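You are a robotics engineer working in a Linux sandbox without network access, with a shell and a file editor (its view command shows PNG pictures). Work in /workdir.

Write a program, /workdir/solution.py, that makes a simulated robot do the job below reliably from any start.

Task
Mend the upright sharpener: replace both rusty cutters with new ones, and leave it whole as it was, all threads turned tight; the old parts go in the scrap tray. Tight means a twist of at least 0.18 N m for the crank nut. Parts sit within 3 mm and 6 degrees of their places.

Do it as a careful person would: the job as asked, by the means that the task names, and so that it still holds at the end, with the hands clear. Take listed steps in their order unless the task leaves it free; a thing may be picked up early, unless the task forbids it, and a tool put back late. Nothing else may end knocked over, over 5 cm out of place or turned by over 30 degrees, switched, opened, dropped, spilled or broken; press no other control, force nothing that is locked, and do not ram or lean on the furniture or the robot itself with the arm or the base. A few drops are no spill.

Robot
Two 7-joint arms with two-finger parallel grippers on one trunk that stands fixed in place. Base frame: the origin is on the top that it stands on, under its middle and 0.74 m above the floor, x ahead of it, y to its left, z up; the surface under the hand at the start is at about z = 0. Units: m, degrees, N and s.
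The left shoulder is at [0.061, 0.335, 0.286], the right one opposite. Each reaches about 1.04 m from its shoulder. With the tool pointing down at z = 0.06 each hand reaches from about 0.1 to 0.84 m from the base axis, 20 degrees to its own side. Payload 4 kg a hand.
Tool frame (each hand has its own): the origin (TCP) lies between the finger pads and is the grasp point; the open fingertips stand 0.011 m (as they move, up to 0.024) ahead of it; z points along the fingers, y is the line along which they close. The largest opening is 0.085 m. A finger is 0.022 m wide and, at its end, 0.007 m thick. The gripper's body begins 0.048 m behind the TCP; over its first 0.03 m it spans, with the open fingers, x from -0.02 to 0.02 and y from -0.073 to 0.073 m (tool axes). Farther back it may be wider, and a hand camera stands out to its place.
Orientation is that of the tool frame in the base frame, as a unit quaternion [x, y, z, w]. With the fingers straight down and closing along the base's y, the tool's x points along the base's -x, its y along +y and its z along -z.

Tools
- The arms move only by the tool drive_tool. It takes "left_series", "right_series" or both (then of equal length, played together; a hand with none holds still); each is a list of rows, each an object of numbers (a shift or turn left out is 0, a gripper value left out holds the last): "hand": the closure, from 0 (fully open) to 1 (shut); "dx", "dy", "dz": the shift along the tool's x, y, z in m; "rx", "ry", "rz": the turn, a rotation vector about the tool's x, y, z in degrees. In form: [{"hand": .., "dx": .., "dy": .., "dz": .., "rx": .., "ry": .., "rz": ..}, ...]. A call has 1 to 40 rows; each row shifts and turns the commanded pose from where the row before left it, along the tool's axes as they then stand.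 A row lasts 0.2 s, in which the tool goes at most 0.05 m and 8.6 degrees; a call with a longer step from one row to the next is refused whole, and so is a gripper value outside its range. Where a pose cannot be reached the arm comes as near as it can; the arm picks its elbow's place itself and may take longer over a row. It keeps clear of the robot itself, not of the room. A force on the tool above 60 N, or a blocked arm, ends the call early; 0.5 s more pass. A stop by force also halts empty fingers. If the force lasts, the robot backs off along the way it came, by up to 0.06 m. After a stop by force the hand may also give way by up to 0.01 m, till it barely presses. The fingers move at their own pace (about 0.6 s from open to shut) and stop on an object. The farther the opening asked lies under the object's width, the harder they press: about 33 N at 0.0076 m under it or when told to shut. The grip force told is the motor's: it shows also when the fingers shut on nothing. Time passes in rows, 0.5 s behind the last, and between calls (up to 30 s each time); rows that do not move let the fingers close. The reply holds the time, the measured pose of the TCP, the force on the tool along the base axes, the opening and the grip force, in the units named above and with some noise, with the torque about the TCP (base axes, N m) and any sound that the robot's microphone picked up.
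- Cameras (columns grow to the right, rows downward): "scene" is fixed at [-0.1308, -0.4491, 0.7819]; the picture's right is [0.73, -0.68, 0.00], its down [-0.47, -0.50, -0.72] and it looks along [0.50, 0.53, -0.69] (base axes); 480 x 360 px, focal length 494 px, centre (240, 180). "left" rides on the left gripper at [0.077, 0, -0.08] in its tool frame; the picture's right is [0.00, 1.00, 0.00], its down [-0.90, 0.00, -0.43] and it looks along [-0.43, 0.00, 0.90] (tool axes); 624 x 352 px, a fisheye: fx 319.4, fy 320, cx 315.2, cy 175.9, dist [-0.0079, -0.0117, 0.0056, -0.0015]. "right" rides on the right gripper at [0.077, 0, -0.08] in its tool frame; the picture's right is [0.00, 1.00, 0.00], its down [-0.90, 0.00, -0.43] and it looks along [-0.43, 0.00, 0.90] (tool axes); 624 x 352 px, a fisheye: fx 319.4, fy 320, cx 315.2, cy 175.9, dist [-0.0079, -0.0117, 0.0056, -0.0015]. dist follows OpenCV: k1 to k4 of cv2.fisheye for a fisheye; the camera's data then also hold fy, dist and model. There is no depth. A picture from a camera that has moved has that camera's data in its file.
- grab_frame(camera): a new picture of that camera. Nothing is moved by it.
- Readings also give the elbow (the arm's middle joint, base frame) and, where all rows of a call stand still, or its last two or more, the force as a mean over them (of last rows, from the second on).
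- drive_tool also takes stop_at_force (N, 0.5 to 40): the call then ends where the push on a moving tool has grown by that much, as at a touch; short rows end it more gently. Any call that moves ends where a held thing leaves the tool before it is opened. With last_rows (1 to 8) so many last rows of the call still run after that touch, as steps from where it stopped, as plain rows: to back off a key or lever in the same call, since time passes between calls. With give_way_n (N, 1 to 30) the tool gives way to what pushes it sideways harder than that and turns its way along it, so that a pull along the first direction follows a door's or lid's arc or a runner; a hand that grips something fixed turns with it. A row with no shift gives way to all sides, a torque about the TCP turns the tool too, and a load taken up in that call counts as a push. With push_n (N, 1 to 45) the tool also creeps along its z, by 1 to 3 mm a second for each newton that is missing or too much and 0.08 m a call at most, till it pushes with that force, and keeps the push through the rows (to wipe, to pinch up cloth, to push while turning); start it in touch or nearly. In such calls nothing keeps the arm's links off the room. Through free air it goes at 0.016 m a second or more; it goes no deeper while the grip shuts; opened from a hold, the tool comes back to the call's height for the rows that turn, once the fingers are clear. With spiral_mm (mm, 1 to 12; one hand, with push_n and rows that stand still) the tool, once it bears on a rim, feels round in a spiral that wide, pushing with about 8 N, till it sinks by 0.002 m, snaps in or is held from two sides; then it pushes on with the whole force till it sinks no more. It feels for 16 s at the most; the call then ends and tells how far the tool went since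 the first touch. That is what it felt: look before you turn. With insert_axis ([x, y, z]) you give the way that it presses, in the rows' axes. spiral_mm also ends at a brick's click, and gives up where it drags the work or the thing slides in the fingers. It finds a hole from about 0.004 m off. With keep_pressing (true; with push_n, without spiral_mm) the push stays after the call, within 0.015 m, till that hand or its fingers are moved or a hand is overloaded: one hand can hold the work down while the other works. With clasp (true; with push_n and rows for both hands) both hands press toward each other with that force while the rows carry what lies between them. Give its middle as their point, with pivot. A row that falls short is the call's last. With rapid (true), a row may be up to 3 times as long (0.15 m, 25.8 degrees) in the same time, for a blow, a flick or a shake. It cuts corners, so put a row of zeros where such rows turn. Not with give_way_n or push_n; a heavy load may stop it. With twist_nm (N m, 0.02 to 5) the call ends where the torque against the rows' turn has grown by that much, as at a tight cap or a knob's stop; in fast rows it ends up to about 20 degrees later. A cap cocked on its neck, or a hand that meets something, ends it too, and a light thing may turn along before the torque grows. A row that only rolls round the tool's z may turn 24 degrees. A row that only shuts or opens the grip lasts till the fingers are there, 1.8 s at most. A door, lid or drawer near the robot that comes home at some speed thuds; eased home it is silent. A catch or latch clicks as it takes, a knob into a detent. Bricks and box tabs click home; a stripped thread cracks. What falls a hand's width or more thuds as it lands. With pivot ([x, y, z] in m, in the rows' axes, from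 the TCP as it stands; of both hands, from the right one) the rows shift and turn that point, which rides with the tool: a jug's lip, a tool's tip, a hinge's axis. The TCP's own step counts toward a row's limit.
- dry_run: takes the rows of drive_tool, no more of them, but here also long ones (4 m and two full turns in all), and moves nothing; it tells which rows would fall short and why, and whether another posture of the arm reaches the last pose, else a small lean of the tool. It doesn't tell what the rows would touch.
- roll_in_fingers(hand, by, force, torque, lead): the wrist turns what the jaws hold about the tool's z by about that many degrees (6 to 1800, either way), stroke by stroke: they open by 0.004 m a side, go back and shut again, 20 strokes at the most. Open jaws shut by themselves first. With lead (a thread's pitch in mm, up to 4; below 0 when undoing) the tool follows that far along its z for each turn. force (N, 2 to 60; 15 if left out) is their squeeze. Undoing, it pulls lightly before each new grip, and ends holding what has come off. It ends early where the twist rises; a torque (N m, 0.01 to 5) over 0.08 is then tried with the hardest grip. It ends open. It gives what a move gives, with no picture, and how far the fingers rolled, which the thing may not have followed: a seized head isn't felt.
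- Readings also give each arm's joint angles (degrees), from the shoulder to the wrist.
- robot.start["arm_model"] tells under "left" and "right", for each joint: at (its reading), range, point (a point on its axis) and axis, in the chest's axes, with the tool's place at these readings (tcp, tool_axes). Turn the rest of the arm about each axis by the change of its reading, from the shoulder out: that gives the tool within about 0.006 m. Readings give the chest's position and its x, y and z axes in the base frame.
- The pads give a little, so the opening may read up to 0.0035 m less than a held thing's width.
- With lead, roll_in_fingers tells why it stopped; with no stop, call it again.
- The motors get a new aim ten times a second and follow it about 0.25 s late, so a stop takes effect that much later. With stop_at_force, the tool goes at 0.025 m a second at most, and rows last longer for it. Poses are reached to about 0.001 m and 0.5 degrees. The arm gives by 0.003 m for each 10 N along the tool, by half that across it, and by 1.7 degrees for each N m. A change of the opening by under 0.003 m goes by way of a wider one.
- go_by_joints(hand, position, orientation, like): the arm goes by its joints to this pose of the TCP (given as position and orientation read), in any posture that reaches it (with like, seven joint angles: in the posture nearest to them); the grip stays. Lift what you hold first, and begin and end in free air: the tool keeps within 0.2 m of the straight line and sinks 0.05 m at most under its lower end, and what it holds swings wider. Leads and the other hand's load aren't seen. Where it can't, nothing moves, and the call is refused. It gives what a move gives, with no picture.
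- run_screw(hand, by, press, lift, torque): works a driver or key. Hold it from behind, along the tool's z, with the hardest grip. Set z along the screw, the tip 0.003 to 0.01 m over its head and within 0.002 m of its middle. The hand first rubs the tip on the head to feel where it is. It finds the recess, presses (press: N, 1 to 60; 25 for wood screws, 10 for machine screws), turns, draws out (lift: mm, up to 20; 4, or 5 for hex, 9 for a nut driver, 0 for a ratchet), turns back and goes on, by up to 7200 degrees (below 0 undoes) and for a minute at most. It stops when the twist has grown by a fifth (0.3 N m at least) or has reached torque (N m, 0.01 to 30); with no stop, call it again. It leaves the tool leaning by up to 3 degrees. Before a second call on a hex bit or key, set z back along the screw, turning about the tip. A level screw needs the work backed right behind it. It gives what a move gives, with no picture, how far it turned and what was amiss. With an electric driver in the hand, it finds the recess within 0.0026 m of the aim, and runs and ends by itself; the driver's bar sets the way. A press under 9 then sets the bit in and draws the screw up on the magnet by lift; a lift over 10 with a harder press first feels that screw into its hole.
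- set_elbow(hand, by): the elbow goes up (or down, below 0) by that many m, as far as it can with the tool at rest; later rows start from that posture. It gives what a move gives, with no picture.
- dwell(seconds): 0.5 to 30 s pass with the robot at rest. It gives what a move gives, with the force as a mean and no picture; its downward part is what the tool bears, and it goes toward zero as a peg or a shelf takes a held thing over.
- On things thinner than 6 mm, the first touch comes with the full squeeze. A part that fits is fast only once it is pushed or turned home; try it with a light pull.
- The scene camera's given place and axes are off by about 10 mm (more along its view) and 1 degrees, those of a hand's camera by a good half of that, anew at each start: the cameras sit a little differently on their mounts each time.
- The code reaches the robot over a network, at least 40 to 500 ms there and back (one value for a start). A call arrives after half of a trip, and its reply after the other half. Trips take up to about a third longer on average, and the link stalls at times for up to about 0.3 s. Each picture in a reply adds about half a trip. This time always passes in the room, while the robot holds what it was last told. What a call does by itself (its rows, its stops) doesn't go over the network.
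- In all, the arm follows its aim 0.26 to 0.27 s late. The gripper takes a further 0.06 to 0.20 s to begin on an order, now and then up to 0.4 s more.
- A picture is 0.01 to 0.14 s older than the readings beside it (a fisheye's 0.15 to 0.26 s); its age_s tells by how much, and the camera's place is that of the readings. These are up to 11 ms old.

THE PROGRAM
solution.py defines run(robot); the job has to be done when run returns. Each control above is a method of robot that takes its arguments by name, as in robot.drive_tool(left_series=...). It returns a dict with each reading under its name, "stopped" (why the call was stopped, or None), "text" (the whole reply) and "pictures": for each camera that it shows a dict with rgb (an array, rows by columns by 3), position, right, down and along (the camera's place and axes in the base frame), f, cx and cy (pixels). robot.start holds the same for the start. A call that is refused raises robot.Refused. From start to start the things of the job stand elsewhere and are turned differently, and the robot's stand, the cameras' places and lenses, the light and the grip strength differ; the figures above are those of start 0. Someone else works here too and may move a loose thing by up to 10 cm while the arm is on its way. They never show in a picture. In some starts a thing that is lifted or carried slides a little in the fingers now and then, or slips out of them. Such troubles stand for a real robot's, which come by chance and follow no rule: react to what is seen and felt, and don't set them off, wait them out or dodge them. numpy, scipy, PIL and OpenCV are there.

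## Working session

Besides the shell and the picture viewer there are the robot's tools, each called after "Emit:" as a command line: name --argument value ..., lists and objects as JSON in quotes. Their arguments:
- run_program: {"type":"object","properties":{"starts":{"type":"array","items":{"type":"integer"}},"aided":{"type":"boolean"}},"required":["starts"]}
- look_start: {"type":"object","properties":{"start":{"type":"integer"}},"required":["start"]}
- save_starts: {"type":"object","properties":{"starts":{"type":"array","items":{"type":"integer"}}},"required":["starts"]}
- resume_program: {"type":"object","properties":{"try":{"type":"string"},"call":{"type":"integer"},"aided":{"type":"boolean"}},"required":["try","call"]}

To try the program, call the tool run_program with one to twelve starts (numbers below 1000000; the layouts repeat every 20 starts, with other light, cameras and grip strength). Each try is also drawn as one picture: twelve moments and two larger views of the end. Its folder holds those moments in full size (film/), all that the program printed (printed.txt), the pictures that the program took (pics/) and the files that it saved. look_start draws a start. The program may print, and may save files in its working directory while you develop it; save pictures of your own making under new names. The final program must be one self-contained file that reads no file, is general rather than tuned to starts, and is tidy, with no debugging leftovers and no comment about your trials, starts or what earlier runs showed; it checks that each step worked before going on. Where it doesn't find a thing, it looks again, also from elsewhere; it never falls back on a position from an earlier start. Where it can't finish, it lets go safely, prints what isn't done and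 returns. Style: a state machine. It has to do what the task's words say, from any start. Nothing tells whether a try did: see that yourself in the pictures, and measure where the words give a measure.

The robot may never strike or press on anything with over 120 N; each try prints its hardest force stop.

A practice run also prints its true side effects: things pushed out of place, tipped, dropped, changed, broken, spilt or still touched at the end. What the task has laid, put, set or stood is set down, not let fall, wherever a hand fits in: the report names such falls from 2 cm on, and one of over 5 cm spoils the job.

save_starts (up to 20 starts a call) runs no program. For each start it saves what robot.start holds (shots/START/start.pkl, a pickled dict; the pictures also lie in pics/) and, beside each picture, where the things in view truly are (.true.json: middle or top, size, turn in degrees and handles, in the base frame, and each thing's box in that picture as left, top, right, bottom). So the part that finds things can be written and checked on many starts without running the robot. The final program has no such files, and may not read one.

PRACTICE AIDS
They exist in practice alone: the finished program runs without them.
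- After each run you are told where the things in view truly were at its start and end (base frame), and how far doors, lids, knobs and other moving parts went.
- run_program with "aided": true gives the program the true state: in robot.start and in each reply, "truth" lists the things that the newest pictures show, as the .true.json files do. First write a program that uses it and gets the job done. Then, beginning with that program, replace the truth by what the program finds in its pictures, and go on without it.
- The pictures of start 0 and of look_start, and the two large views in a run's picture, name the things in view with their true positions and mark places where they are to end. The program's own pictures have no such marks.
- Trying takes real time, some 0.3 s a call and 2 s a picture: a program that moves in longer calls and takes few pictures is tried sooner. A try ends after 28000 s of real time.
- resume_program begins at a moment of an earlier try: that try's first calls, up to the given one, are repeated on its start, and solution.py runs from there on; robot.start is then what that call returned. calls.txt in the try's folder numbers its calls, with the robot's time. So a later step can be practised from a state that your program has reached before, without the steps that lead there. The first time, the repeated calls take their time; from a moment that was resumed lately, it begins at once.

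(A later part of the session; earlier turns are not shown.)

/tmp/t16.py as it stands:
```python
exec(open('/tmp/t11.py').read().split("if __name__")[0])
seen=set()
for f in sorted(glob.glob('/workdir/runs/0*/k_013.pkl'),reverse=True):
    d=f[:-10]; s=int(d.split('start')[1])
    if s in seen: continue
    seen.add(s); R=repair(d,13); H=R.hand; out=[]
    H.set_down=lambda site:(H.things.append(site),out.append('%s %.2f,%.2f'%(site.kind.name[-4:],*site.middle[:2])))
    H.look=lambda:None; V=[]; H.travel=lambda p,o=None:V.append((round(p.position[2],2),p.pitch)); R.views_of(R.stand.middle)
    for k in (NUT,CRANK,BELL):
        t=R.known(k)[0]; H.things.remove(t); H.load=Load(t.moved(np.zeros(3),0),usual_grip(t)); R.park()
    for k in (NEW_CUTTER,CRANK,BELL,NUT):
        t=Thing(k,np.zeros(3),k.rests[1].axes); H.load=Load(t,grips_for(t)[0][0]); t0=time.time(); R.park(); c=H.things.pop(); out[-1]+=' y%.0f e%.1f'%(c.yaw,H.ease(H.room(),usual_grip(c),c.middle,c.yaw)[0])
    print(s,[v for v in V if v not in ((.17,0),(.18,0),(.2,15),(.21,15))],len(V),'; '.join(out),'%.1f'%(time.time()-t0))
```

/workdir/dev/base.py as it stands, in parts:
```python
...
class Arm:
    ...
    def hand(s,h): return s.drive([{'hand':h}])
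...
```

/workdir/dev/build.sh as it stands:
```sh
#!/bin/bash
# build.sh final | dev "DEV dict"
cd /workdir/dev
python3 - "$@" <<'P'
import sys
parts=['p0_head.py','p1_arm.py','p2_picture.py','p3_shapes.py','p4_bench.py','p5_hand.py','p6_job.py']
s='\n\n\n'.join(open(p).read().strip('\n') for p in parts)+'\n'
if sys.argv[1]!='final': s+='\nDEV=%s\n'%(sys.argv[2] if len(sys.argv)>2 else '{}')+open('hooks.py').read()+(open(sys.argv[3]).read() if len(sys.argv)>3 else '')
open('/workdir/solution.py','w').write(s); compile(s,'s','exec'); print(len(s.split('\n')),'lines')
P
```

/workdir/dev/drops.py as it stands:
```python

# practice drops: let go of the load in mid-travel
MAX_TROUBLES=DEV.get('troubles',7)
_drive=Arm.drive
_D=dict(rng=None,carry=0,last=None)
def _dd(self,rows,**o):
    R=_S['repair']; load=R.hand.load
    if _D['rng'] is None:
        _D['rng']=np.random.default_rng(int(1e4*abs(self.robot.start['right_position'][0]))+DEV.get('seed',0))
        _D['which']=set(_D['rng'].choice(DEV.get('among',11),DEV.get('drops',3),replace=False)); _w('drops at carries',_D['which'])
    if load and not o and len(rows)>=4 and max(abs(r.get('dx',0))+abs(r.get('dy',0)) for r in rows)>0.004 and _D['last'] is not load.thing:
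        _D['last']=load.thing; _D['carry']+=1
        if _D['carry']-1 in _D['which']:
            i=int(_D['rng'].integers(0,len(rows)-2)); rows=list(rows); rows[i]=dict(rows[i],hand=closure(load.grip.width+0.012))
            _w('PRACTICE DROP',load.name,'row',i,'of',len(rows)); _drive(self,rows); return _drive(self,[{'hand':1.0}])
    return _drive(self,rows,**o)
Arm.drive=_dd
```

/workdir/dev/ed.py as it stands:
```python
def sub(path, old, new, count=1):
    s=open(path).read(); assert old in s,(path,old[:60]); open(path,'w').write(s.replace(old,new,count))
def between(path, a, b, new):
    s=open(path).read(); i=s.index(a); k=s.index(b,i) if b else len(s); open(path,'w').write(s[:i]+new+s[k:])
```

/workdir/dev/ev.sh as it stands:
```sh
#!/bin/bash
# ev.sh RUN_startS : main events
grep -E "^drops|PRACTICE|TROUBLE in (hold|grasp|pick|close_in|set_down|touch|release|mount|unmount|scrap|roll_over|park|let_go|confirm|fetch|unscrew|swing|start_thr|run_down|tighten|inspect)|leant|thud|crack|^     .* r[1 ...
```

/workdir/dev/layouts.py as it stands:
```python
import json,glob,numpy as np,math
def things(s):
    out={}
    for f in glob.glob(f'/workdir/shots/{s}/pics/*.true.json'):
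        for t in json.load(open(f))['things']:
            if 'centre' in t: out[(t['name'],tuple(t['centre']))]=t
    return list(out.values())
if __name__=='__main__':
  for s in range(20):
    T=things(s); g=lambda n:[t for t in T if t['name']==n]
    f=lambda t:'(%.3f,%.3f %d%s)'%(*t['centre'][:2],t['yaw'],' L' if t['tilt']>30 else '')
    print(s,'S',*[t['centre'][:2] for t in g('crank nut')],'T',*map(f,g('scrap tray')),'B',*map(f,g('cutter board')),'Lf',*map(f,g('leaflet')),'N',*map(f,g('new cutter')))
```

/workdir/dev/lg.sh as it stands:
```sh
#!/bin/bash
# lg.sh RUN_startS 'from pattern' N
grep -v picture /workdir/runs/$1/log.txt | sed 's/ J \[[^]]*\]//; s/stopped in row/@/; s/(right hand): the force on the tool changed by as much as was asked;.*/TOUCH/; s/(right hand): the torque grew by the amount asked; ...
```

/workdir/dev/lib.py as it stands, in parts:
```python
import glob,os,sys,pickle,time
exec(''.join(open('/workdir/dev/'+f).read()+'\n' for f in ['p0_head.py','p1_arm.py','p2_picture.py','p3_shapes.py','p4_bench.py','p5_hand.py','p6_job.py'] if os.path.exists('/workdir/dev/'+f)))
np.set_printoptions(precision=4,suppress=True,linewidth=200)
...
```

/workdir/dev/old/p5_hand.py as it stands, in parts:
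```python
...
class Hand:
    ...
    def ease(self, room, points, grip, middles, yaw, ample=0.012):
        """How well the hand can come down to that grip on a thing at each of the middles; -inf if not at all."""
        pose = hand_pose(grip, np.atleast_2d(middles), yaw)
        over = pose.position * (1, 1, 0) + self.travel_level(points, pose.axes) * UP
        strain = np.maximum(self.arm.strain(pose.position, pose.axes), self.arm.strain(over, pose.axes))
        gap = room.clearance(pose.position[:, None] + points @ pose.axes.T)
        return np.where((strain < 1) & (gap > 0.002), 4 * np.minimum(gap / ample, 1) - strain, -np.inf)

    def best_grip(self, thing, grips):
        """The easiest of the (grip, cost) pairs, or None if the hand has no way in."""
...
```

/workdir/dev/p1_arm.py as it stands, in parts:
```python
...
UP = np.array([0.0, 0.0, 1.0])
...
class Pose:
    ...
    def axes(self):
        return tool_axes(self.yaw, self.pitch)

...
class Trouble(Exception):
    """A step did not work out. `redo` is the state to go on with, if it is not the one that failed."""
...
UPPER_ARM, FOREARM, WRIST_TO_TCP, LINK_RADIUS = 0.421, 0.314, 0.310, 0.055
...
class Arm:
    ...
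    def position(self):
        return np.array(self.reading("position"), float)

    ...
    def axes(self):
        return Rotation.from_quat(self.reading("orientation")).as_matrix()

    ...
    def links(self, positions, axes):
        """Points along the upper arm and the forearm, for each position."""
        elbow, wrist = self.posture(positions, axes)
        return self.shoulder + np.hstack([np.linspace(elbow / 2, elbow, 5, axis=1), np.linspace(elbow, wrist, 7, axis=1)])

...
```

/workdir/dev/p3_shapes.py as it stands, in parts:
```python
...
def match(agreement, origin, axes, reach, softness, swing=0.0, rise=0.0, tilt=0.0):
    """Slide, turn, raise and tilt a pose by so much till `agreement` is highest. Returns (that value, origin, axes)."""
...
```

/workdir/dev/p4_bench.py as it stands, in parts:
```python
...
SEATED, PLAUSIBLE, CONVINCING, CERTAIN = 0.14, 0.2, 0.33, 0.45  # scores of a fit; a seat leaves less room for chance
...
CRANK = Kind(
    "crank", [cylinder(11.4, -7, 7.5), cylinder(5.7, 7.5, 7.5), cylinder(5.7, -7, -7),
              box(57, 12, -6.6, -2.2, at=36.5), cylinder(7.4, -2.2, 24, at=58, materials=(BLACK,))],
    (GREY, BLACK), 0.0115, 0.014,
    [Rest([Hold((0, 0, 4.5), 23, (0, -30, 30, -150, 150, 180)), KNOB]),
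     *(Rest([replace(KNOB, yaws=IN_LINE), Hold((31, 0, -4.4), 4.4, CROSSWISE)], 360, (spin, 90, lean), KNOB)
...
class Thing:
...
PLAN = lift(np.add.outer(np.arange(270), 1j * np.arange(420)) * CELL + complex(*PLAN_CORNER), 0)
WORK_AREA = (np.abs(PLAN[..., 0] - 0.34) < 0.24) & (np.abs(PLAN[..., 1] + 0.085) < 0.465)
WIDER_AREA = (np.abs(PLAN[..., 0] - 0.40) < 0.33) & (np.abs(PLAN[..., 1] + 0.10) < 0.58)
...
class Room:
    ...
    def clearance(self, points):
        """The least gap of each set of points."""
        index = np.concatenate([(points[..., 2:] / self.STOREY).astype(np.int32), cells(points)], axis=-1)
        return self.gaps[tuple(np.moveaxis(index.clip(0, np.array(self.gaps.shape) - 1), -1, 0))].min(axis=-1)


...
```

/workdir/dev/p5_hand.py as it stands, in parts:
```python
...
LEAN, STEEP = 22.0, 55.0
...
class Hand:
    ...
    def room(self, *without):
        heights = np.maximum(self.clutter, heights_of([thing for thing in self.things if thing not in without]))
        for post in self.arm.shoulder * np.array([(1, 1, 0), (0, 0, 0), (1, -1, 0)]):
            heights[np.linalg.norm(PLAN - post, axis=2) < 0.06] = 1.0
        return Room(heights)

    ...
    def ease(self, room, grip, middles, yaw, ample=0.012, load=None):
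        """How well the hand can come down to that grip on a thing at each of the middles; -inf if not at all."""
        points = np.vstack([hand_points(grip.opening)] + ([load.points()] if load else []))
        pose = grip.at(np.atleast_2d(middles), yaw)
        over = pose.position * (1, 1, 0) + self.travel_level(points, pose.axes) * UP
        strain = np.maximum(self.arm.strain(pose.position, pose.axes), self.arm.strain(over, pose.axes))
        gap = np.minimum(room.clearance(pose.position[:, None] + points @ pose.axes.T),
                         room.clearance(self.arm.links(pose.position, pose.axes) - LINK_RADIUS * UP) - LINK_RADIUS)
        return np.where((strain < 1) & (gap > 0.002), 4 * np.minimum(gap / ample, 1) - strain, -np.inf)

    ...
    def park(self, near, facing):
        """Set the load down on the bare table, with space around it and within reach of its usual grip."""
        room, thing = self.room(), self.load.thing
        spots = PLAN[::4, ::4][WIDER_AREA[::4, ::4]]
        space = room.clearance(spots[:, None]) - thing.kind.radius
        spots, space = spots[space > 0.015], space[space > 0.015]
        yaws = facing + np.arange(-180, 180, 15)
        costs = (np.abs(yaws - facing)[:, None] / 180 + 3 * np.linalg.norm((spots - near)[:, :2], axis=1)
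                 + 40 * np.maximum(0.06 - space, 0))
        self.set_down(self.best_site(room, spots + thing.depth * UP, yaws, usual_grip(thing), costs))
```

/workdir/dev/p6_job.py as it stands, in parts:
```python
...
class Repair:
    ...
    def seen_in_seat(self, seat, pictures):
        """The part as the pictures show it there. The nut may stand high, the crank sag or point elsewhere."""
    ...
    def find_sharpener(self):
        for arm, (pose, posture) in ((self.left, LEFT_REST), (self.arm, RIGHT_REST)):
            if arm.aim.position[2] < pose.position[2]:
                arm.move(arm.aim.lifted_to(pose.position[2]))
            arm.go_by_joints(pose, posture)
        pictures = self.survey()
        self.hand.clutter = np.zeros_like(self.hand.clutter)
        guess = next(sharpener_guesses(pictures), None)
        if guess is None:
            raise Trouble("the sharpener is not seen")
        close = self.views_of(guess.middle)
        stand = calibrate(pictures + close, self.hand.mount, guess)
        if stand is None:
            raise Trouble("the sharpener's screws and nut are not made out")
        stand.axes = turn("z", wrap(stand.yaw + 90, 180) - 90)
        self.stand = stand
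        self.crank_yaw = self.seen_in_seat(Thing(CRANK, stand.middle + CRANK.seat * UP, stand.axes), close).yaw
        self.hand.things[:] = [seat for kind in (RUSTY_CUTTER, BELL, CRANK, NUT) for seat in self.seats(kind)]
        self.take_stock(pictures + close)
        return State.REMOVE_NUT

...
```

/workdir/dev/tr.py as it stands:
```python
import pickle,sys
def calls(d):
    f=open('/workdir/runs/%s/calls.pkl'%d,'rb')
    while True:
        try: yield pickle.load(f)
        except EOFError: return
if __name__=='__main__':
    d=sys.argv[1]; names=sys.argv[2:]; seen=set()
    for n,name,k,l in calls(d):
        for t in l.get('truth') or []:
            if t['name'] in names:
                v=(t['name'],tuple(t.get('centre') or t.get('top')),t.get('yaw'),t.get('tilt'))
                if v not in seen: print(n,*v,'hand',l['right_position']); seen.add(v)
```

```bash
cd /workdir/dev; ./lg.sh 023_start7 '> views_of' 8 150; ./lg.sh 023_start14 'TROUBLE in confirm' 1;  grep -B14 -m1 "TROUBLE in confirm" /workdir/runs/023_start14/log.txt | sed 's/ J \[[^]]*\]//' | cut -c1-130; python3 tr.py 023_start8 leaflet | grep -v 0.42; ./ev.sh 023_start8 | head -20
```

```text
> views_of
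! TROUBLE in find_sharpener the sharpener's screws and nut are not made out
> recover
> let_go
  #28 [53]  1r  [0.3409, -0.279, 0.2406] y-60.0 p20.1 F [-0.3, -0.1, -0.4] Tz -0.03 w 0.014  
  #29 [54]  1r {'saf': 20.0} [0.3404, -0.28, 0.2404] y-60.0 p20.1 F [-0.4, -0.3, 0.1] Tz 0.02 w 0.014  
> find_sharpener
  #30 [55] go_by_joints 0r {'hand': 'left'} [0.3405, -0.2799, 0.2404] y-60.0 p20.1 F [0.4, -0.3, -0.7] Tz 0.02 w 0.014  
! TROUBLE in confirm the rusty cutter is not seen in its seat
     cutter board [0.2694 0.1505 0.006 ] y90 r0 0.57 
     new cutter [0.356  0.1805 0.021 ] y0 r0 0.63 
     new cutter [0.2955 0.0629 0.0083] y96 r1 0.51 
     crank nut [0.1678 0.0842 0.0075] y-90 r0 0.66 
     crank [ 0.5279 -0.3238  0.007 ] y-90 r0 0.52 
     bell housing [ 0.376  -0.4646  0.034 ] y0 r0 0.60
> remove_bell
> views_of
  #172 [411]  2r  [0.33, -0.02, 0.1748] y-100.9 p-21.9 F [0.3, 1.0, -0.3] Tz 0.0 w 0.0456  
  #173 [412]  1r  [0.33, -0.02, 0.1748] y-100.9 p-21.9 F [0.6, 0.5, 0.6] Tz 0.02 w 0.0456  
  #174 picture 30
> confirm
  seat rusty cutter 0.05 [ 0.3291 -0.0373  0.061 ] y-90.0
  seat rusty cutter 0.71 [ 0.3294 -0.0021  0.061 ] y-90.0
! TROUBLE in confirm the rusty cutter is not seen in its seat
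1 leaflet (0.512, -0.299, 0.133) -92.0 0 hand [0.3901, -0.4626, 0.4113]
236 leaflet (0.528, -0.292, 0.133) -96.0 0 hand [0.5283, -0.0409, 0.1724]
drops at carries {np.int64(10), np.int64(4)}
> set_down crank nut [ 0.384 -0.012 0.0075] y171
> unmount crank [ 0.3293 -0.1705 0.109 ] y171
> set_down crank [0.492 0. 0.007] y171
> unmount bell housing [ 0.3293 -0.1705 0.068 ] y-90
> set_down bell housing [0.504 0.108 0.034] y171
! TROUBLE in confirm the rusty cutter is not seen in its seat
```

```bash
cd /workdir/dev && cat > /tmp/p.py <<'E'
exec(open('/workdir/dev/ed.py').read())
between('p5_hand.py','        gap = np.minimum(room.clearance(pose.position[:, None]','        return np.where(','''        gap = room.clearance(pose.position[:, None] + points @ pose.axes.T)
        if grip.pitch == STEEP:
            gap = np.minimum(gap, room.clearance(self.arm.links(pose.position, pose.axes) - LINK_RADIUS * UP) - LINK_RADIUS)
''')
sub('p6_job.py','''        self.stand = stand
        self.crank_yaw = self.seen_in_seat(Thing(CRANK, stand.middle + CRANK.seat * UP, stand.axes), close).yaw
''','''        crank = self.seen_in_seat(Thing(CRANK, stand.middle + CRANK.seat * UP, stand.axes), close)
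        if crank.score < SEATED:
            raise Trouble("the crank is not made out")
        self.stand, self.crank_yaw = stand, crank.yaw
''')
sub('p6_job.py','''        self.hand.clutter = np.zeros_like(self.hand.clutter)
''','')
E
python3 /tmp/p.py; sed -i 's/(.17,0),(.18,0),(.2,15),(.21,15)/(.17,0),(.18,0),(.17,15)/; s/for k in (NEW_CUTTER,CRANK,BELL,NUT):/for k in (NEW_CUTTER,):/' /tmp/t16.py; timeout 560 python3 /tmp/t16.py | cut -c1-200
```

```text
19 [] 5  nut 0.20,-0.02; rank 0.20,0.08; sing 0.41,-0.11; tter 0.40,-0.22 y-75 e4.0 6.0
18 [] 5  nut 0.41,0.12; rank 0.08,0.14; sing 0.37,-0.47; tter 0.29,-0.53 y-150 e4.0 5.3
13 [] 5  nut 0.20,0.02; rank 0.40,-0.18; sing 0.08,0.14; tter 0.22,-0.08 y-45 e4.0 7.1
11 [] 5  nut 0.37,-0.23; rank 0.12,0.12; sing 0.42,-0.32; tter 0.07,0.17 y-30 e4.0 5.4
5 [] 5  nut 0.37,-0.12; rank 0.12,0.14; sing 0.40,-0.23; tter 0.52,-0.25 y-90 e4.0 7.2
4 [] 5  nut 0.37,0.14; rank 0.16,0.06; sing 0.14,0.17; tter 0.40,-0.30 y-90 e4.0 6.0
9 [] 5  nut 0.28,0.07; rank 0.35,0.13; sing 0.24,0.16; tter 0.46,-0.58 y-120 e4.0 5.1
8 [] 5  nut 0.38,-0.01; rank 0.17,-0.02; sing 0.49,0.02; tter 0.30,-0.56 y-135 e4.0 7.1
7 [] 5  nut 0.32,0.13; rank 0.12,0.12; sing 0.38,-0.41; tter 0.52,-0.55 y120 e4.0 6.9
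6 [] 5  nut 0.35,0.11; rank 0.37,-0.13; sing 0.08,0.14; tter 0.37,-0.26 y-90 e4.0 4.9
3 [] 5  nut 0.20,-0.02; rank 0.41,0.05; sing 0.41,-0.20; tter 0.37,0.12 y-75 e4.0 7.5
2 [] 5  nut 0.20,-0.01; rank 0.18,0.10; sing 0.43,-0.16; tter 0.40,-0.26 y-90 e4.0 7.1
17 [] 5  nut 0.41,-0.05; rank 0.47,0.02; sing 0.10,0.14; tter 0.35,-0.34 y-105 e4.0 8.9
16 [] 5  nut 0.34,0.01; rank 0.38,-0.37; sing 0.49,-0.38; tter 0.35,-0.30 y-90 e4.0 5.4
15 [] 5  nut 0.20,0.02; rank 0.42,-0.13; sing 0.10,0.14; tter 0.40,-0.26 y-90 e4.0 6.5
14 [] 5  nut 0.20,0.02; rank 0.40,-0.18; sing 0.14,0.12; tter 0.22,-0.08 y-45 e4.0 5.8
10 [] 5  nut 0.20,0.04; rank 0.18,0.14; sing 0.40,-0.06; tter 0.40,-0.19 y-90 e4.0 5.1
12 [] 5  nut 0.20,-0.02; rank 0.20,0.08; sing 0.11,0.13; tter 0.40,-0.28 y-90 e4.0 6.7
1 [] 5  nut 0.20,0.02; rank 0.25,0.11; sing 0.14,0.12; tter 0.22,-0.08 y-45 e4.0 6.2
0 [] 5  nut 0.40,0.11; rank 0.17,0.02; sing 0.14,0.13; tter 0.37,0.18 y-75 e4.0 9.3
```

```bash
cd /workdir/dev && sed -i 's/PLAN\[::4, ::4\]\[WIDER_AREA\[::4, ::4\]\]/PLAN[::4, ::4][WORK_AREA[::4, ::4]]/' p5_hand.py && sed -i 's/^WIDER_AREA = .*/WIDER_AREA = (np.abs(PLAN[..., 0] - 0.37) < 0.36) \& (np.abs(PLAN[..., 1] + 0.10) < 0.58)/; s/^WORK_AREA = (np.abs(PLAN\[..., 0\] - 0.34) < 0.24)/WORK_AREA = (np.abs(PLAN[..., 0] - 0.35) < 0.23)/' p4_bench.py && grep -n "_AREA =" p4_bench.py && python3 layouts.py 2>/dev/null | cut -c1-160 | head -22; ./ev.sh 023_start2 | tail -22; ./build.sh dev "dict(save=1,drops=2,seed=1,troubles=6)" drops.py
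```

```text
186:WORK_AREA = (np.abs(PLAN[..., 0] - 0.35) < 0.23) & (np.abs(PLAN[..., 1] + 0.085) < 0.465)
187:WIDER_AREA = (np.abs(PLAN[..., 0] - 0.37) < 0.36) & (np.abs(PLAN[..., 1] + 0.10) < 0.58)
0 S [0.33, -0.02] T (0.304,-0.144 -10) B (0.270,0.150 -90) Lf (0.591,0.002 -92) N (0.250,0.054 -86) (0.227,-0.038 19)
1 S [0.33, -0.02] T (0.270,-0.265 -90) B (0.393,0.173 -80) Lf (0.555,-0.055 -95) N (0.352,-0.139 73) (0.345,0.172 86 L)
2 S [0.33, 0.03] T (0.270,-0.215 -90) B (0.270,0.200 -90) Lf (0.578,0.084 -79) N (0.183,0.246 118) (0.354,-0.048 4 L)
3 S [0.33, -0.07] T (0.270,-0.315 -90) B (0.270,0.100 -90) Lf (0.606,-0.006 -90) N (0.306,0.215 -146) (0.236,0.189 -109)
4 S [0.33, -0.02] T (0.270,-0.265 -90) B (0.270,0.150 -90) Lf (0.533,-0.112 -74) N (0.231,0.256 174) (0.203,-0.006 166)
5 S [0.28, 0.03] T (0.220,-0.215 -90) B (0.220,0.200 -90) Lf (0.544,0.087 -83) N (0.178,0.077 135) (0.323,0.163 -49)
6 S [0.28, -0.02] T (0.220,-0.265 -90) B (0.217,0.174 -59) Lf (0.556,-0.082 -89) N (0.251,0.194 47) (0.175,0.082 33)
7 S [0.28, -0.07] T (0.220,-0.315 -90) B Lf (0.504,-0.106 -83) N (0.162,0.013 47) (0.184,-0.101 41)
8 S [0.33, -0.17] T (0.270,-0.415 -90) B (0.270,0.000 -90) Lf (0.512,-0.299 -92) N (0.318,0.096 -136) (0.340,-0.273 105)
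9 S [0.28, -0.07] T (0.220,-0.315 -90) B Lf (0.475,-0.164 -84) N (0.180,-0.097 76) (0.173,0.006 3 L)
10 S [0.33, 0.08] T B (0.270,0.250 -90) Lf N (0.384,0.143 -11) (0.422,0.026 -13)
11 S [0.28, -0.07] T (0.220,-0.315 -90) B Lf (0.511,0.029 -84) N (0.270,0.119 -34) (0.346,0.085 -71)
12 S [0.33, 0.03] T (0.270,-0.215 -90) B (0.270,0.200 -90) Lf (0.498,0.060 -92) N (0.325,0.099 21) (0.332,0.145 -29)
13 S [0.33, -0.02] T (0.270,-0.265 -90) B (0.270,0.150 -90) Lf (0.561,-0.004 -75) N (0.193,0.155 -136) (0.309,0.266 154)
14 S [0.33, -0.02] T (0.270,-0.265 -90) B (0.270,0.150 -90) Lf (0.566,0.018 -73) N (0.296,0.061 -175 L) (0.356,0.180 -165)
15 S [0.33, -0.02] T (0.270,-0.265 -90) B Lf (0.598,-0.037 -82) N (0.257,0.182 21) (0.331,0.190 -121)
16 S [0.28, -0.12] T (0.220,-0.365 -90) B (0.220,0.050 -90) Lf (0.523,-0.058 -96) N (0.248,-0.038 -84) (0.274,0.134 -17)
17 S [0.33, -0.17] T B (0.223,0.004 -79) Lf (0.551,-0.298 -98) N (0.266,0.025 -74 L) (0.341,0.030 120)
18 S [0.28, -0.12] T (0.220,-0.365 -90) B (0.220,0.050 -90) Lf (0.497,-0.165 -81) N (0.315,0.008 -28) (0.184,-0.055 -13)
19 S [0.33, 0.03] T B (0.270,0.200 -90) Lf (0.594,-0.027 -84) N (0.175,0.223 38) (0.411,0.134 54)
> roll_over new cutter [ 0.355 -0.05 0.0083] y93 L
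 slant -1 -0.02
 slant 1 0.59
> set_down new cutter [0.36 0.168 0.021] y-45
> pick new cutter [0.36 0.168 0.021] y-45
> roll_over new cutter [0.2553 0.0517 0.0083] y88 L
 slant -1 0.22
 slant 1 -0.09
> set_down new cutter [ 0.516 -0.372 0.0083] y-105 L
> roll_over new cutter [ 0.5139 -0.3708 0.0083] y-106 L
 slant -1 0.19
 slant 1 -0.15
> set_down new cutter [0.36 0.168 0.021] y-45
> pick new cutter [0.36 0.168 0.021] y-45
> pick bell housing [ 0.5537 -0.2526 0.034 ] y-90
> pick crank [ 0.4325 -0.1203 0.007 ] y-90
> pick crank nut [0.2033 0.0867 0.0075] y-90
! TROUBLE in close_in the crank nut is not seen where it was
 rusty cutter [ 0.2942 -0.2503 0.0123] y-134 r1 0.59 
 rusty cutter [ 0.2942 -0.2503 0.0123] y-134 r1 0.59 
> pick crank nut [0.2258 0.1799 0.0075] y0
 rusty cutter [ 0.2942 -0.25 0.0123] y-134 r1 0.54
1670 lines
```

Emit:
run_program --starts '[17,9,8,14]' --aided true

```text
start 17: the program ran to its end; ended at 830 s after 365 calls; force stops 0; side effects: none; picture: runs/024_start17/film.png
truly, at the start (base frame, m): new cutter middle [0.266, 0.025, 0.009], turned -74.0 degrees; new cutter middle [0.341, 0.03, 0.021], turned 120.0 degrees; bell housing middle [0.33, -0.17, 0.068], turned -90.0 degrees; crank middle [0.33, -0.197, 0.118], turned -90.0 degrees; crank nut middle [0.33, -0.17, 0.123], turned -90.0 degrees; scrap tray top [0.218, -0.184, 0.004], turned -95.0 degrees; leaflet middle [0.551, -0.298, 0.133], turned -98.0 degrees; eraser plug middle [0.389, 0.173, 0.019], turned -90.0 degrees; eraser plug middle [0.347, 0.173, 0.019], turned -90.0 degrees; ferrule middle [0.389, 0.217, 0.017], turned -90.0 degrees; eraser plug middle [0.305, 0.173, 0.019], turned -90.0 degrees; ferrule middle [0.347, 0.217, 0.017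], turned -90.0 degrees; cutter board middle [0.223, 0.004, 0.012], turned -79.0 degrees
truly, at the end (base frame, m): new cutter middle [0.361, -0.301, 0.009], turned 168.0 degrees; new cutter middle [0.33, -0.188, 0.061], turned 57.0 degrees; bell housing middle [0.503, 0.023, 0.034], turned -90.0 degrees; crank middle [0.409, -0.076, 0.016], turned -90.0 degrees; crank nut middle [0.392, 0.064, 0.008], turned -141.0 degrees; rusty cutter middle [0.231, -0.139, 0.025], turned -149.0 degrees; rusty cutter middle [0.196, -0.168, 0.025], turned 45.0 degrees; scrap tray top [0.218, -0.184, 0.004], turned -95.0 degrees; cutter board middle [0.223, 0.004, 0.012], turned -79.0 degrees; jumbo pencil middle [0.305, 0.64, 0.077], turned 10.0 degrees; jumbo pencil middle [0.263, 0.64, 0.077], turned -15.0 degrees; eraser plug middle [0.347, 0.173, 0.019], turned -90.0 degrees; eraser plug middle [0.389, 0.173, 0.019], turned -90.0 degrees; eraser plug middle [0.305, 0.173, 0.019], turned -90.0 degrees; eraser plug middle [0.263, 0.173, 0.019], turned -90.0 degrees; scrap tray middle [0.218, -0.184, 0.015], turned -95.0 degrees
Trouble while taking off the crank nut: the crank nut slipped from the fingers
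Trouble while fitting the new cutters: the hand did not get through (out of reach)
Trouble while fitting the new cutters: the hand did not get through (out of reach)
Trouble while looking again: the hand did not get through (out of reach)
Trouble while looking again: the hand did not get through (out of reach)
Trouble while looking again: the hand did not get through (out of reach)
Trouble while looking again: the hand did not get through (out of reach)
Not done: fitting the new cutters; fitting the bell housing; fitting the crank; fitting and tightening the crank nut; the last check
clock 830 real 1185 calls 365 troubles 7

start 9: the program ran to its end; ended at 553 s after 211 calls; force stops 0; side effects: none; picture: runs/024_start9/film.png
truly, at the start (base frame, m): new cutter middle [0.18, -0.097, 0.021], turned 76.0 degrees; new cutter middle [0.173, 0.006, 0.009], turned 3.0 degrees; bell housing middle [0.28, -0.07, 0.068], turned -90.0 degrees; crank middle [0.28, -0.097, 0.118], turned -90.0 degrees; crank nut middle [0.28, -0.07, 0.123], turned -90.0 degrees; scrap tray top [0.22, -0.315, 0.004], turned -90.0 degrees; leaflet middle [0.475, -0.164, 0.133], turned -84.0 degrees; eraser plug middle [0.339, 0.273, 0.019], turned -90.0 degrees; scrap tray middle [0.22, -0.315, 0.015], turned -90.0 degrees
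truly, at the end (base frame, m): new cutter middle [0.18, -0.097, 0.021], turned 76.0 degrees; new cutter middle [0.173, 0.006, 0.009], turned 3.0 degrees; bell housing middle [0.28, -0.07, 0.068], turned -90.0 degrees; crank middle [0.451, 0.264, 0.009], turned -74.0 degrees; crank nut middle [0.277, 0.073, 0.008], turned 76.0 degrees; scrap tray top [0.22, -0.315, 0.004], turned -90.0 degrees; eraser plug middle [0.339, 0.273, 0.019], turned -90.0 degrees; ferrule middle [0.339, 0.317, 0.017], turned -90.0 degrees; eraser plug middle [0.297, 0.273, 0.019], turned -90.0 degrees; ferrule middle [0.297, 0.317, 0.017], turned -90.0 degrees; eraser plug middle [0.255, 0.273, 0.019], turned -90.0 degrees; ferrule middle [0.255, 0.317, 0.017], turned -90.0 degrees; tip board middle [0.255, 0.295, 0.006], turned -90.0 degrees; leaflet middle [0.539, 0.52, 0.133], turned -90.0 degrees; eraser plug middle [0.213, 0.273, 0.019], turned -90.0 degrees; ferrule middle [0.213, 0.317, 0.017], turned -90.0 degrees
Trouble while taking off the crank: the crank slipped from the fingers
Trouble while looking again: the hand did not get through (out of reach)
Trouble while looking again: the hand did not get through (out of reach)
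Trouble while looking again: the hand did not get through (out of reach)
Trouble while looking again: the hand did not get through (out of reach)
Trouble while looking again: the hand did not get through (out of reach)
Trouble while looking again: the hand did not get through (out of reach)
Not done: taking off the crank; taking off the bell housing; putting the rusty cutters in the scrap tray; fitting the new cutters; fitting the bell housing; fitting the crank; fitting and tightening the crank nut; the last check
clock 553 real 809 calls 211 troubles 7

start 8: the program ran to its end; ended at 1470 s after 634 calls; force stops 0; side effects: none; picture: runs/024_start8/film.png
truly, at the start (base frame, m): new cutter middle [0.318, 0.096, 0.021], turned -136.0 degrees; new cutter middle [0.34, -0.273, 0.021], turned 105.0 degrees; bell housing middle [0.33, -0.17, 0.068], turned -90.0 degrees; crank middle [0.33, -0.197, 0.118], turned -90.0 degrees; crank nut middle [0.33, -0.17, 0.123], turned -90.0 degrees; scrap tray top [0.27, -0.415, 0.004], turned -90.0 degrees; leaflet middle [0.512, -0.299, 0.133], turned -92.0 degrees; eraser plug middle [0.389, 0.173, 0.019], turned -90.0 degrees; eraser plug middle [0.347, 0.173, 0.019], turned -90.0 degrees; cutter board middle [0.27, 0.0, 0.012], turned -90.0 degrees; ferrule middle [0.389, 0.217, 0.017], turned -90.0 degrees; scrap tray middle [0.27, -0.415, 0.015], turned -90.0 degrees; eraser plug middle [0.305, 0.173, 0.019], turned -90.0 degrees; ferrule middle [0.347, 0.217, 0.017], turned -90.0 degrees
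truly, at the end (base frame, m): new cutter middle [0.33, -0.152, 0.061], turned -1.0 degrees; new cutter middle [0.33, -0.188, 0.061], turned 59.0 degrees; bell housing middle [0.33, -0.17, 0.068], turned -90.0 degrees; crank middle [0.192, -0.168, 0.01], turned -135.0 degrees; crank nut middle [0.384, -0.013, 0.008], turned 105.0 degrees; scrap tray top [0.27, -0.415, 0.004], turned -90.0 degrees; cutter board middle [0.27, 0.0, 0.012], turned -90.0 degrees; jumbo pencil middle [0.389, 0.64, 0.077], turned -40.0 degrees; scrap tray middle [0.27, -0.415, 0.015], turned -90.0 degrees; jumbo pencil block middle [0.305, 0.64, 0.016], turned -90.0 degrees; leaflet middle [0.589, 0.42, 0.133], turned -90.0 degrees; leaflet middle [0.512, -0.299, 0.133], turned -92.0 degrees; eraser plug middle [0.221, 0.173, 0.019], turned -90.0 degrees; eraser plug middle [0.263, 0.173, 0.019], turned -90.0 degrees; eraser plug middle [0.305, 0.173, 0.019], turned -90.0 degrees; eraser plug middle [0.347, 0.173, 0.019], turned -90.0 degrees
Trouble while putting the rusty cutters in the scrap tray: the rusty cutter slipped from the fingers
Trouble while putting the rusty cutters in the scrap tray: there is no room for the rusty cutter
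Trouble while fitting the crank: the crank slipped from the fingers
Trouble while fitting the crank: the hand did not get through (out of reach)
Trouble while fitting the crank: the hand did not get through (out of reach)
Trouble while fitting the crank: the hand did not get through (out of reach)
Trouble while fitting the crank: the hand did not get through (out of reach)
Not done: fitting the crank; fitting and tightening the crank nut; the last check
clock 1470 real 2073 calls 634 troubles 7

start 14: the program ran to its end; ended at 1499 s after 699 calls; force stops 0; side effects: none; picture: runs/024_start14/film.png
truly, at the start (base frame, m): new cutter middle [0.296, 0.061, 0.009], turned -175.0 degrees; new cutter middle [0.356, 0.18, 0.021], turned -165.0 degrees; bell housing middle [0.33, -0.02, 0.068], turned -90.0 degrees; crank middle [0.33, -0.047, 0.118], turned -90.0 degrees; crank nut middle [0.33, -0.02, 0.123], turned -90.0 degrees; scrap tray top [0.27, -0.265, 0.004], turned -90.0 degrees; scrap tray middle [0.27, -0.265, 0.015], turned -90.0 degrees; leaflet middle [0.566, 0.018, 0.133], turned -73.0 degrees; cutter board middle [0.27, 0.15, 0.012], turned -90.0 degrees
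truly, at the end (base frame, m): new cutter middle [0.33, -0.002, 0.061], turned -34.0 degrees; new cutter middle [0.33, -0.037, 0.061], turned 130.0 degrees; bell housing middle [0.33, -0.02, 0.068], turned -180.0 degrees; crank middle [0.33, -0.047, 0.117], turned -91.0 degrees; crank nut middle [0.33, -0.02, 0.123], turned 70.0 degrees; rusty cutter middle [0.256, -0.232, 0.013], turned 90.0 degrees; rusty cutter middle [0.295, -0.302, 0.025], turned -46.0 degrees; scrap tray top [0.27, -0.267, 0.004], turned -91.0 degrees; scrap tray middle [0.27, -0.267, 0.015], turned -91.0 degrees; leaflet middle [0.589, 0.57, 0.133], turned -90.0 degrees; jumbo pencil middle [0.389, 0.79, 0.077], turned -40.0 degrees; jumbo pencil middle [0.347, 0.79, 0.077], turned -90.0 degrees; jumbo pencil middle [0.305, 0.79, 0.077], turned 10.0 degrees; jumbo pencil middle [0.263, 0.79, 0.077], turned -15.0 degrees; leaflet middle [0.566, 0.018, 0.133], turned -73.0 degrees; jumbo pencil middle [0.221, 0.79, 0.077], turned -65.0 degrees
Trouble while taking off the bell housing: the bell housing slipped from the fingers
Trouble while putting the rusty cutters in the scrap tray: the rusty cutter slipped from the fingers
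Trouble while fitting the new cutters: no good grip on the new cutter was found
The sharpener is mended.
clock 1499 real 2192 calls 699 troubles 3
```

```bash
cd /workdir/dev && cat > oor.py <<'E'
import sys,re
from tr import calls
d=sys.argv[1]; L=open('/workdir/runs/%s/log.txt'%d).read().split('\n'); C={c[0]:c for c in calls(d)}
idx=[i for i,l in enumerate(L) if 'out of reach' in l and '#' in L[i-1]][:int(sys.argv[2])]; back=int(sys.argv[3])
for i in idx:
    rows=[l for l in L[:i] if re.match(r'  #\d+ \[',l) and ' 1r  [' not in l][-back:]
    for l in rows:
        n=int(l.split()[0][1:]); print(re.sub(r' F \[[^]]*\] Tz \S+ w \S+','',l)[:260],'E',[round(x,2) for x in C[n][3]['right_elbow']])
    print('--',[l for l in L[i:i+3]][0][:60])
E
python3 oor.py 024_start17 3 4; echo; python3 oor.py 024_start9 2 4; echo; python3 oor.py 024_start8 1 4
```

```text
  #260 [640]  3r  [0.3607, -0.3011, 0.1726] y74.8 p-0.1 J [4, 10, -2, 123, 0, 46, -111]   E [0.14, -0.33, 0.7]
  #261 [641]  2r  [0.3609, -0.3039, 0.1721] y76.8 p0.0 J [3, 11, -2, 123, 0, 46, -108]   E [0.14, -0.34, 0.7]
  #264 [648]  3r {'stop_at_force': 6.0} [0.3612, -0.2997, 0.0652] y76.4 p0.1 J [4, 26, -2, 131, 3, 23, -112]   E [0.24, -0.33, 0.66]
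  #267 [651]  3r  [0.3618, -0.3012, 0.1705] y76.4 p0.0 J [3, 11, -3, 123, 1, 46, -110]   E [0.14, -0.33, 0.7]
--   #268 [655]  25r  [0.3602, -0.3096, 0.173] y-195.1 p26.9 F 
  #261 [641]  2r  [0.3609, -0.3039, 0.1721] y76.8 p0.0 J [3, 11, -2, 123, 0, 46, -108]   E [0.14, -0.34, 0.7]
  #264 [648]  3r {'stop_at_force': 6.0} [0.3612, -0.2997, 0.0652] y76.4 p0.1 J [4, 26, -2, 131, 3, 23, -112]   E [0.24, -0.33, 0.66]
  #267 [651]  3r  [0.3618, -0.3012, 0.1705] y76.4 p0.0 J [3, 11, -3, 123, 1, 46, -110]   E [0.14, -0.33, 0.7]
  #268 [655]  25r  [0.3602, -0.3096, 0.173] y-195.1 p26.9 J [10, -1, -8, 146, 51, 19, -80]  right hand out of reach, approached as far as the arm can: row 13 (row 13: joint 4 at its end (1 is at the shoulder); short by 0.001 m and 7.0 degrees) E [0.06, -0.33, 0.71]
-- ! TROUBLE in roll_over the hand did not get through (out of 
  #306 [722]  30r  [0.3649, -0.2102, 0.1729] y-49.9 p15.3 J [-4, 20, -17, 114, -9, 55, 124]   E [0.2, -0.35, 0.68]
  #309 [734]  31r  [0.3639, -0.3011, 0.1705] y74.0 p-0.0 J [24, 11, 22, 124, -6, 46, -105]   E [0.14, -0.3, 0.7]
  #312 [740]  3r {'stop_at_force': 6.0} [0.3619, -0.2995, 0.0669] y76.6 p0.2 J [19, 26, 17, 132, -18, 25, -91]   E [0.24, -0.27, 0.67]
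  #315 [744]  3r  [0.3619, -0.2999, 0.1712] y76.6 p-0.2 J [27, 11, 25, 124, -6, 46, -101]   E [0.14, -0.3, 0.7]
--   #316 [747]  26r  [0.3578, -0.3192, 0.1709] y-199.1 p25.5 F

  #143 [382]  11r  [0.2801, -0.07, 0.1745] y-259.4 p-0.2 J [41, 15, -10, 117, 3, 48, -132]   E [0.15, -0.27, 0.69]
  #146 [390]  28r  [0.3148, -0.1113, 0.172] y-49.8 p15.2 J [-20, 32, -66, 116, 18, 50, 76]   E [0.26, -0.41, 0.65]
  #149 [421]  12r  [0.4425, 0.2919, 0.1724] y-91.2 p21.6 J [40, 56, -35, 53, 20, 58, 24]   E [0.33, -0.11, 0.52]
  #152 [426]  11r  [0.4429, 0.292, 0.1738] y-171.4 p22.0 J [66, 56, 1, 44, 19, 68, -63]   E [0.21, -0.01, 0.52]
--   #155 [429]  13r  [0.4433, 0.2911, 0.1736] y-191.3 p11.0 F 
  #146 [390]  28r  [0.3148, -0.1113, 0.172] y-49.8 p15.2 J [-20, 32, -66, 116, 18, 50, 76]   E [0.26, -0.41, 0.65]
  #149 [421]  12r  [0.4425, 0.2919, 0.1724] y-91.2 p21.6 J [40, 56, -35, 53, 20, 58, 24]   E [0.33, -0.11, 0.52]
  #152 [426]  11r  [0.4429, 0.292, 0.1738] y-171.4 p22.0 J [66, 56, 1, 44, 19, 68, -63]   E [0.21, -0.01, 0.52]
  #155 [429]  13r  [0.4433, 0.2911, 0.1736] y-191.3 p11.0 J [63, 74, 2, 2, 8, 100, -72]  right hand out of reach, approached as far as the arm can: row 4 (row 4: joint 4 at its end (1 is at the shoulder); short by 0.002 m and 8.0 degrees) E [0.25, 0.03, 0.4]
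-- ! TROUBLE in views_of the hand did not get through (out of r

  #451 [1048]  3r  [0.1845, -0.1572, 0.177] y-134.9 p-21.8 J [-78, -37, -99, 120, -27, 78, 40]   E [-0.01, -0.08, 0.62]
  #452 [1050]  2r  [0.1851, -0.1597, 0.1765] y-135.4 p-22.1 J [-78, -37, -99, 120, -27, 78, 40]   E [-0.0, -0.08, 0.62]
  #455 [1056]  3r {'stop_at_force': 6.0} [0.1857, -0.1587, 0.0689] y-135.4 p-22.1 J [-88, -49, -112, 127, -42, 64, 50]   E [0.04, -0.01, 0.56]
  #458 [1060]  3r  [0.1853, -0.1612, 0.1731] y-135.4 p-21.8 J [-78, -37, -100, 120, -27, 77, 40]   E [-0.0, -0.08, 0.62]
--   #459 [1062]  18r  [0.185, -0.1583, 0.1735] y-89.5 p17.2 F 
```

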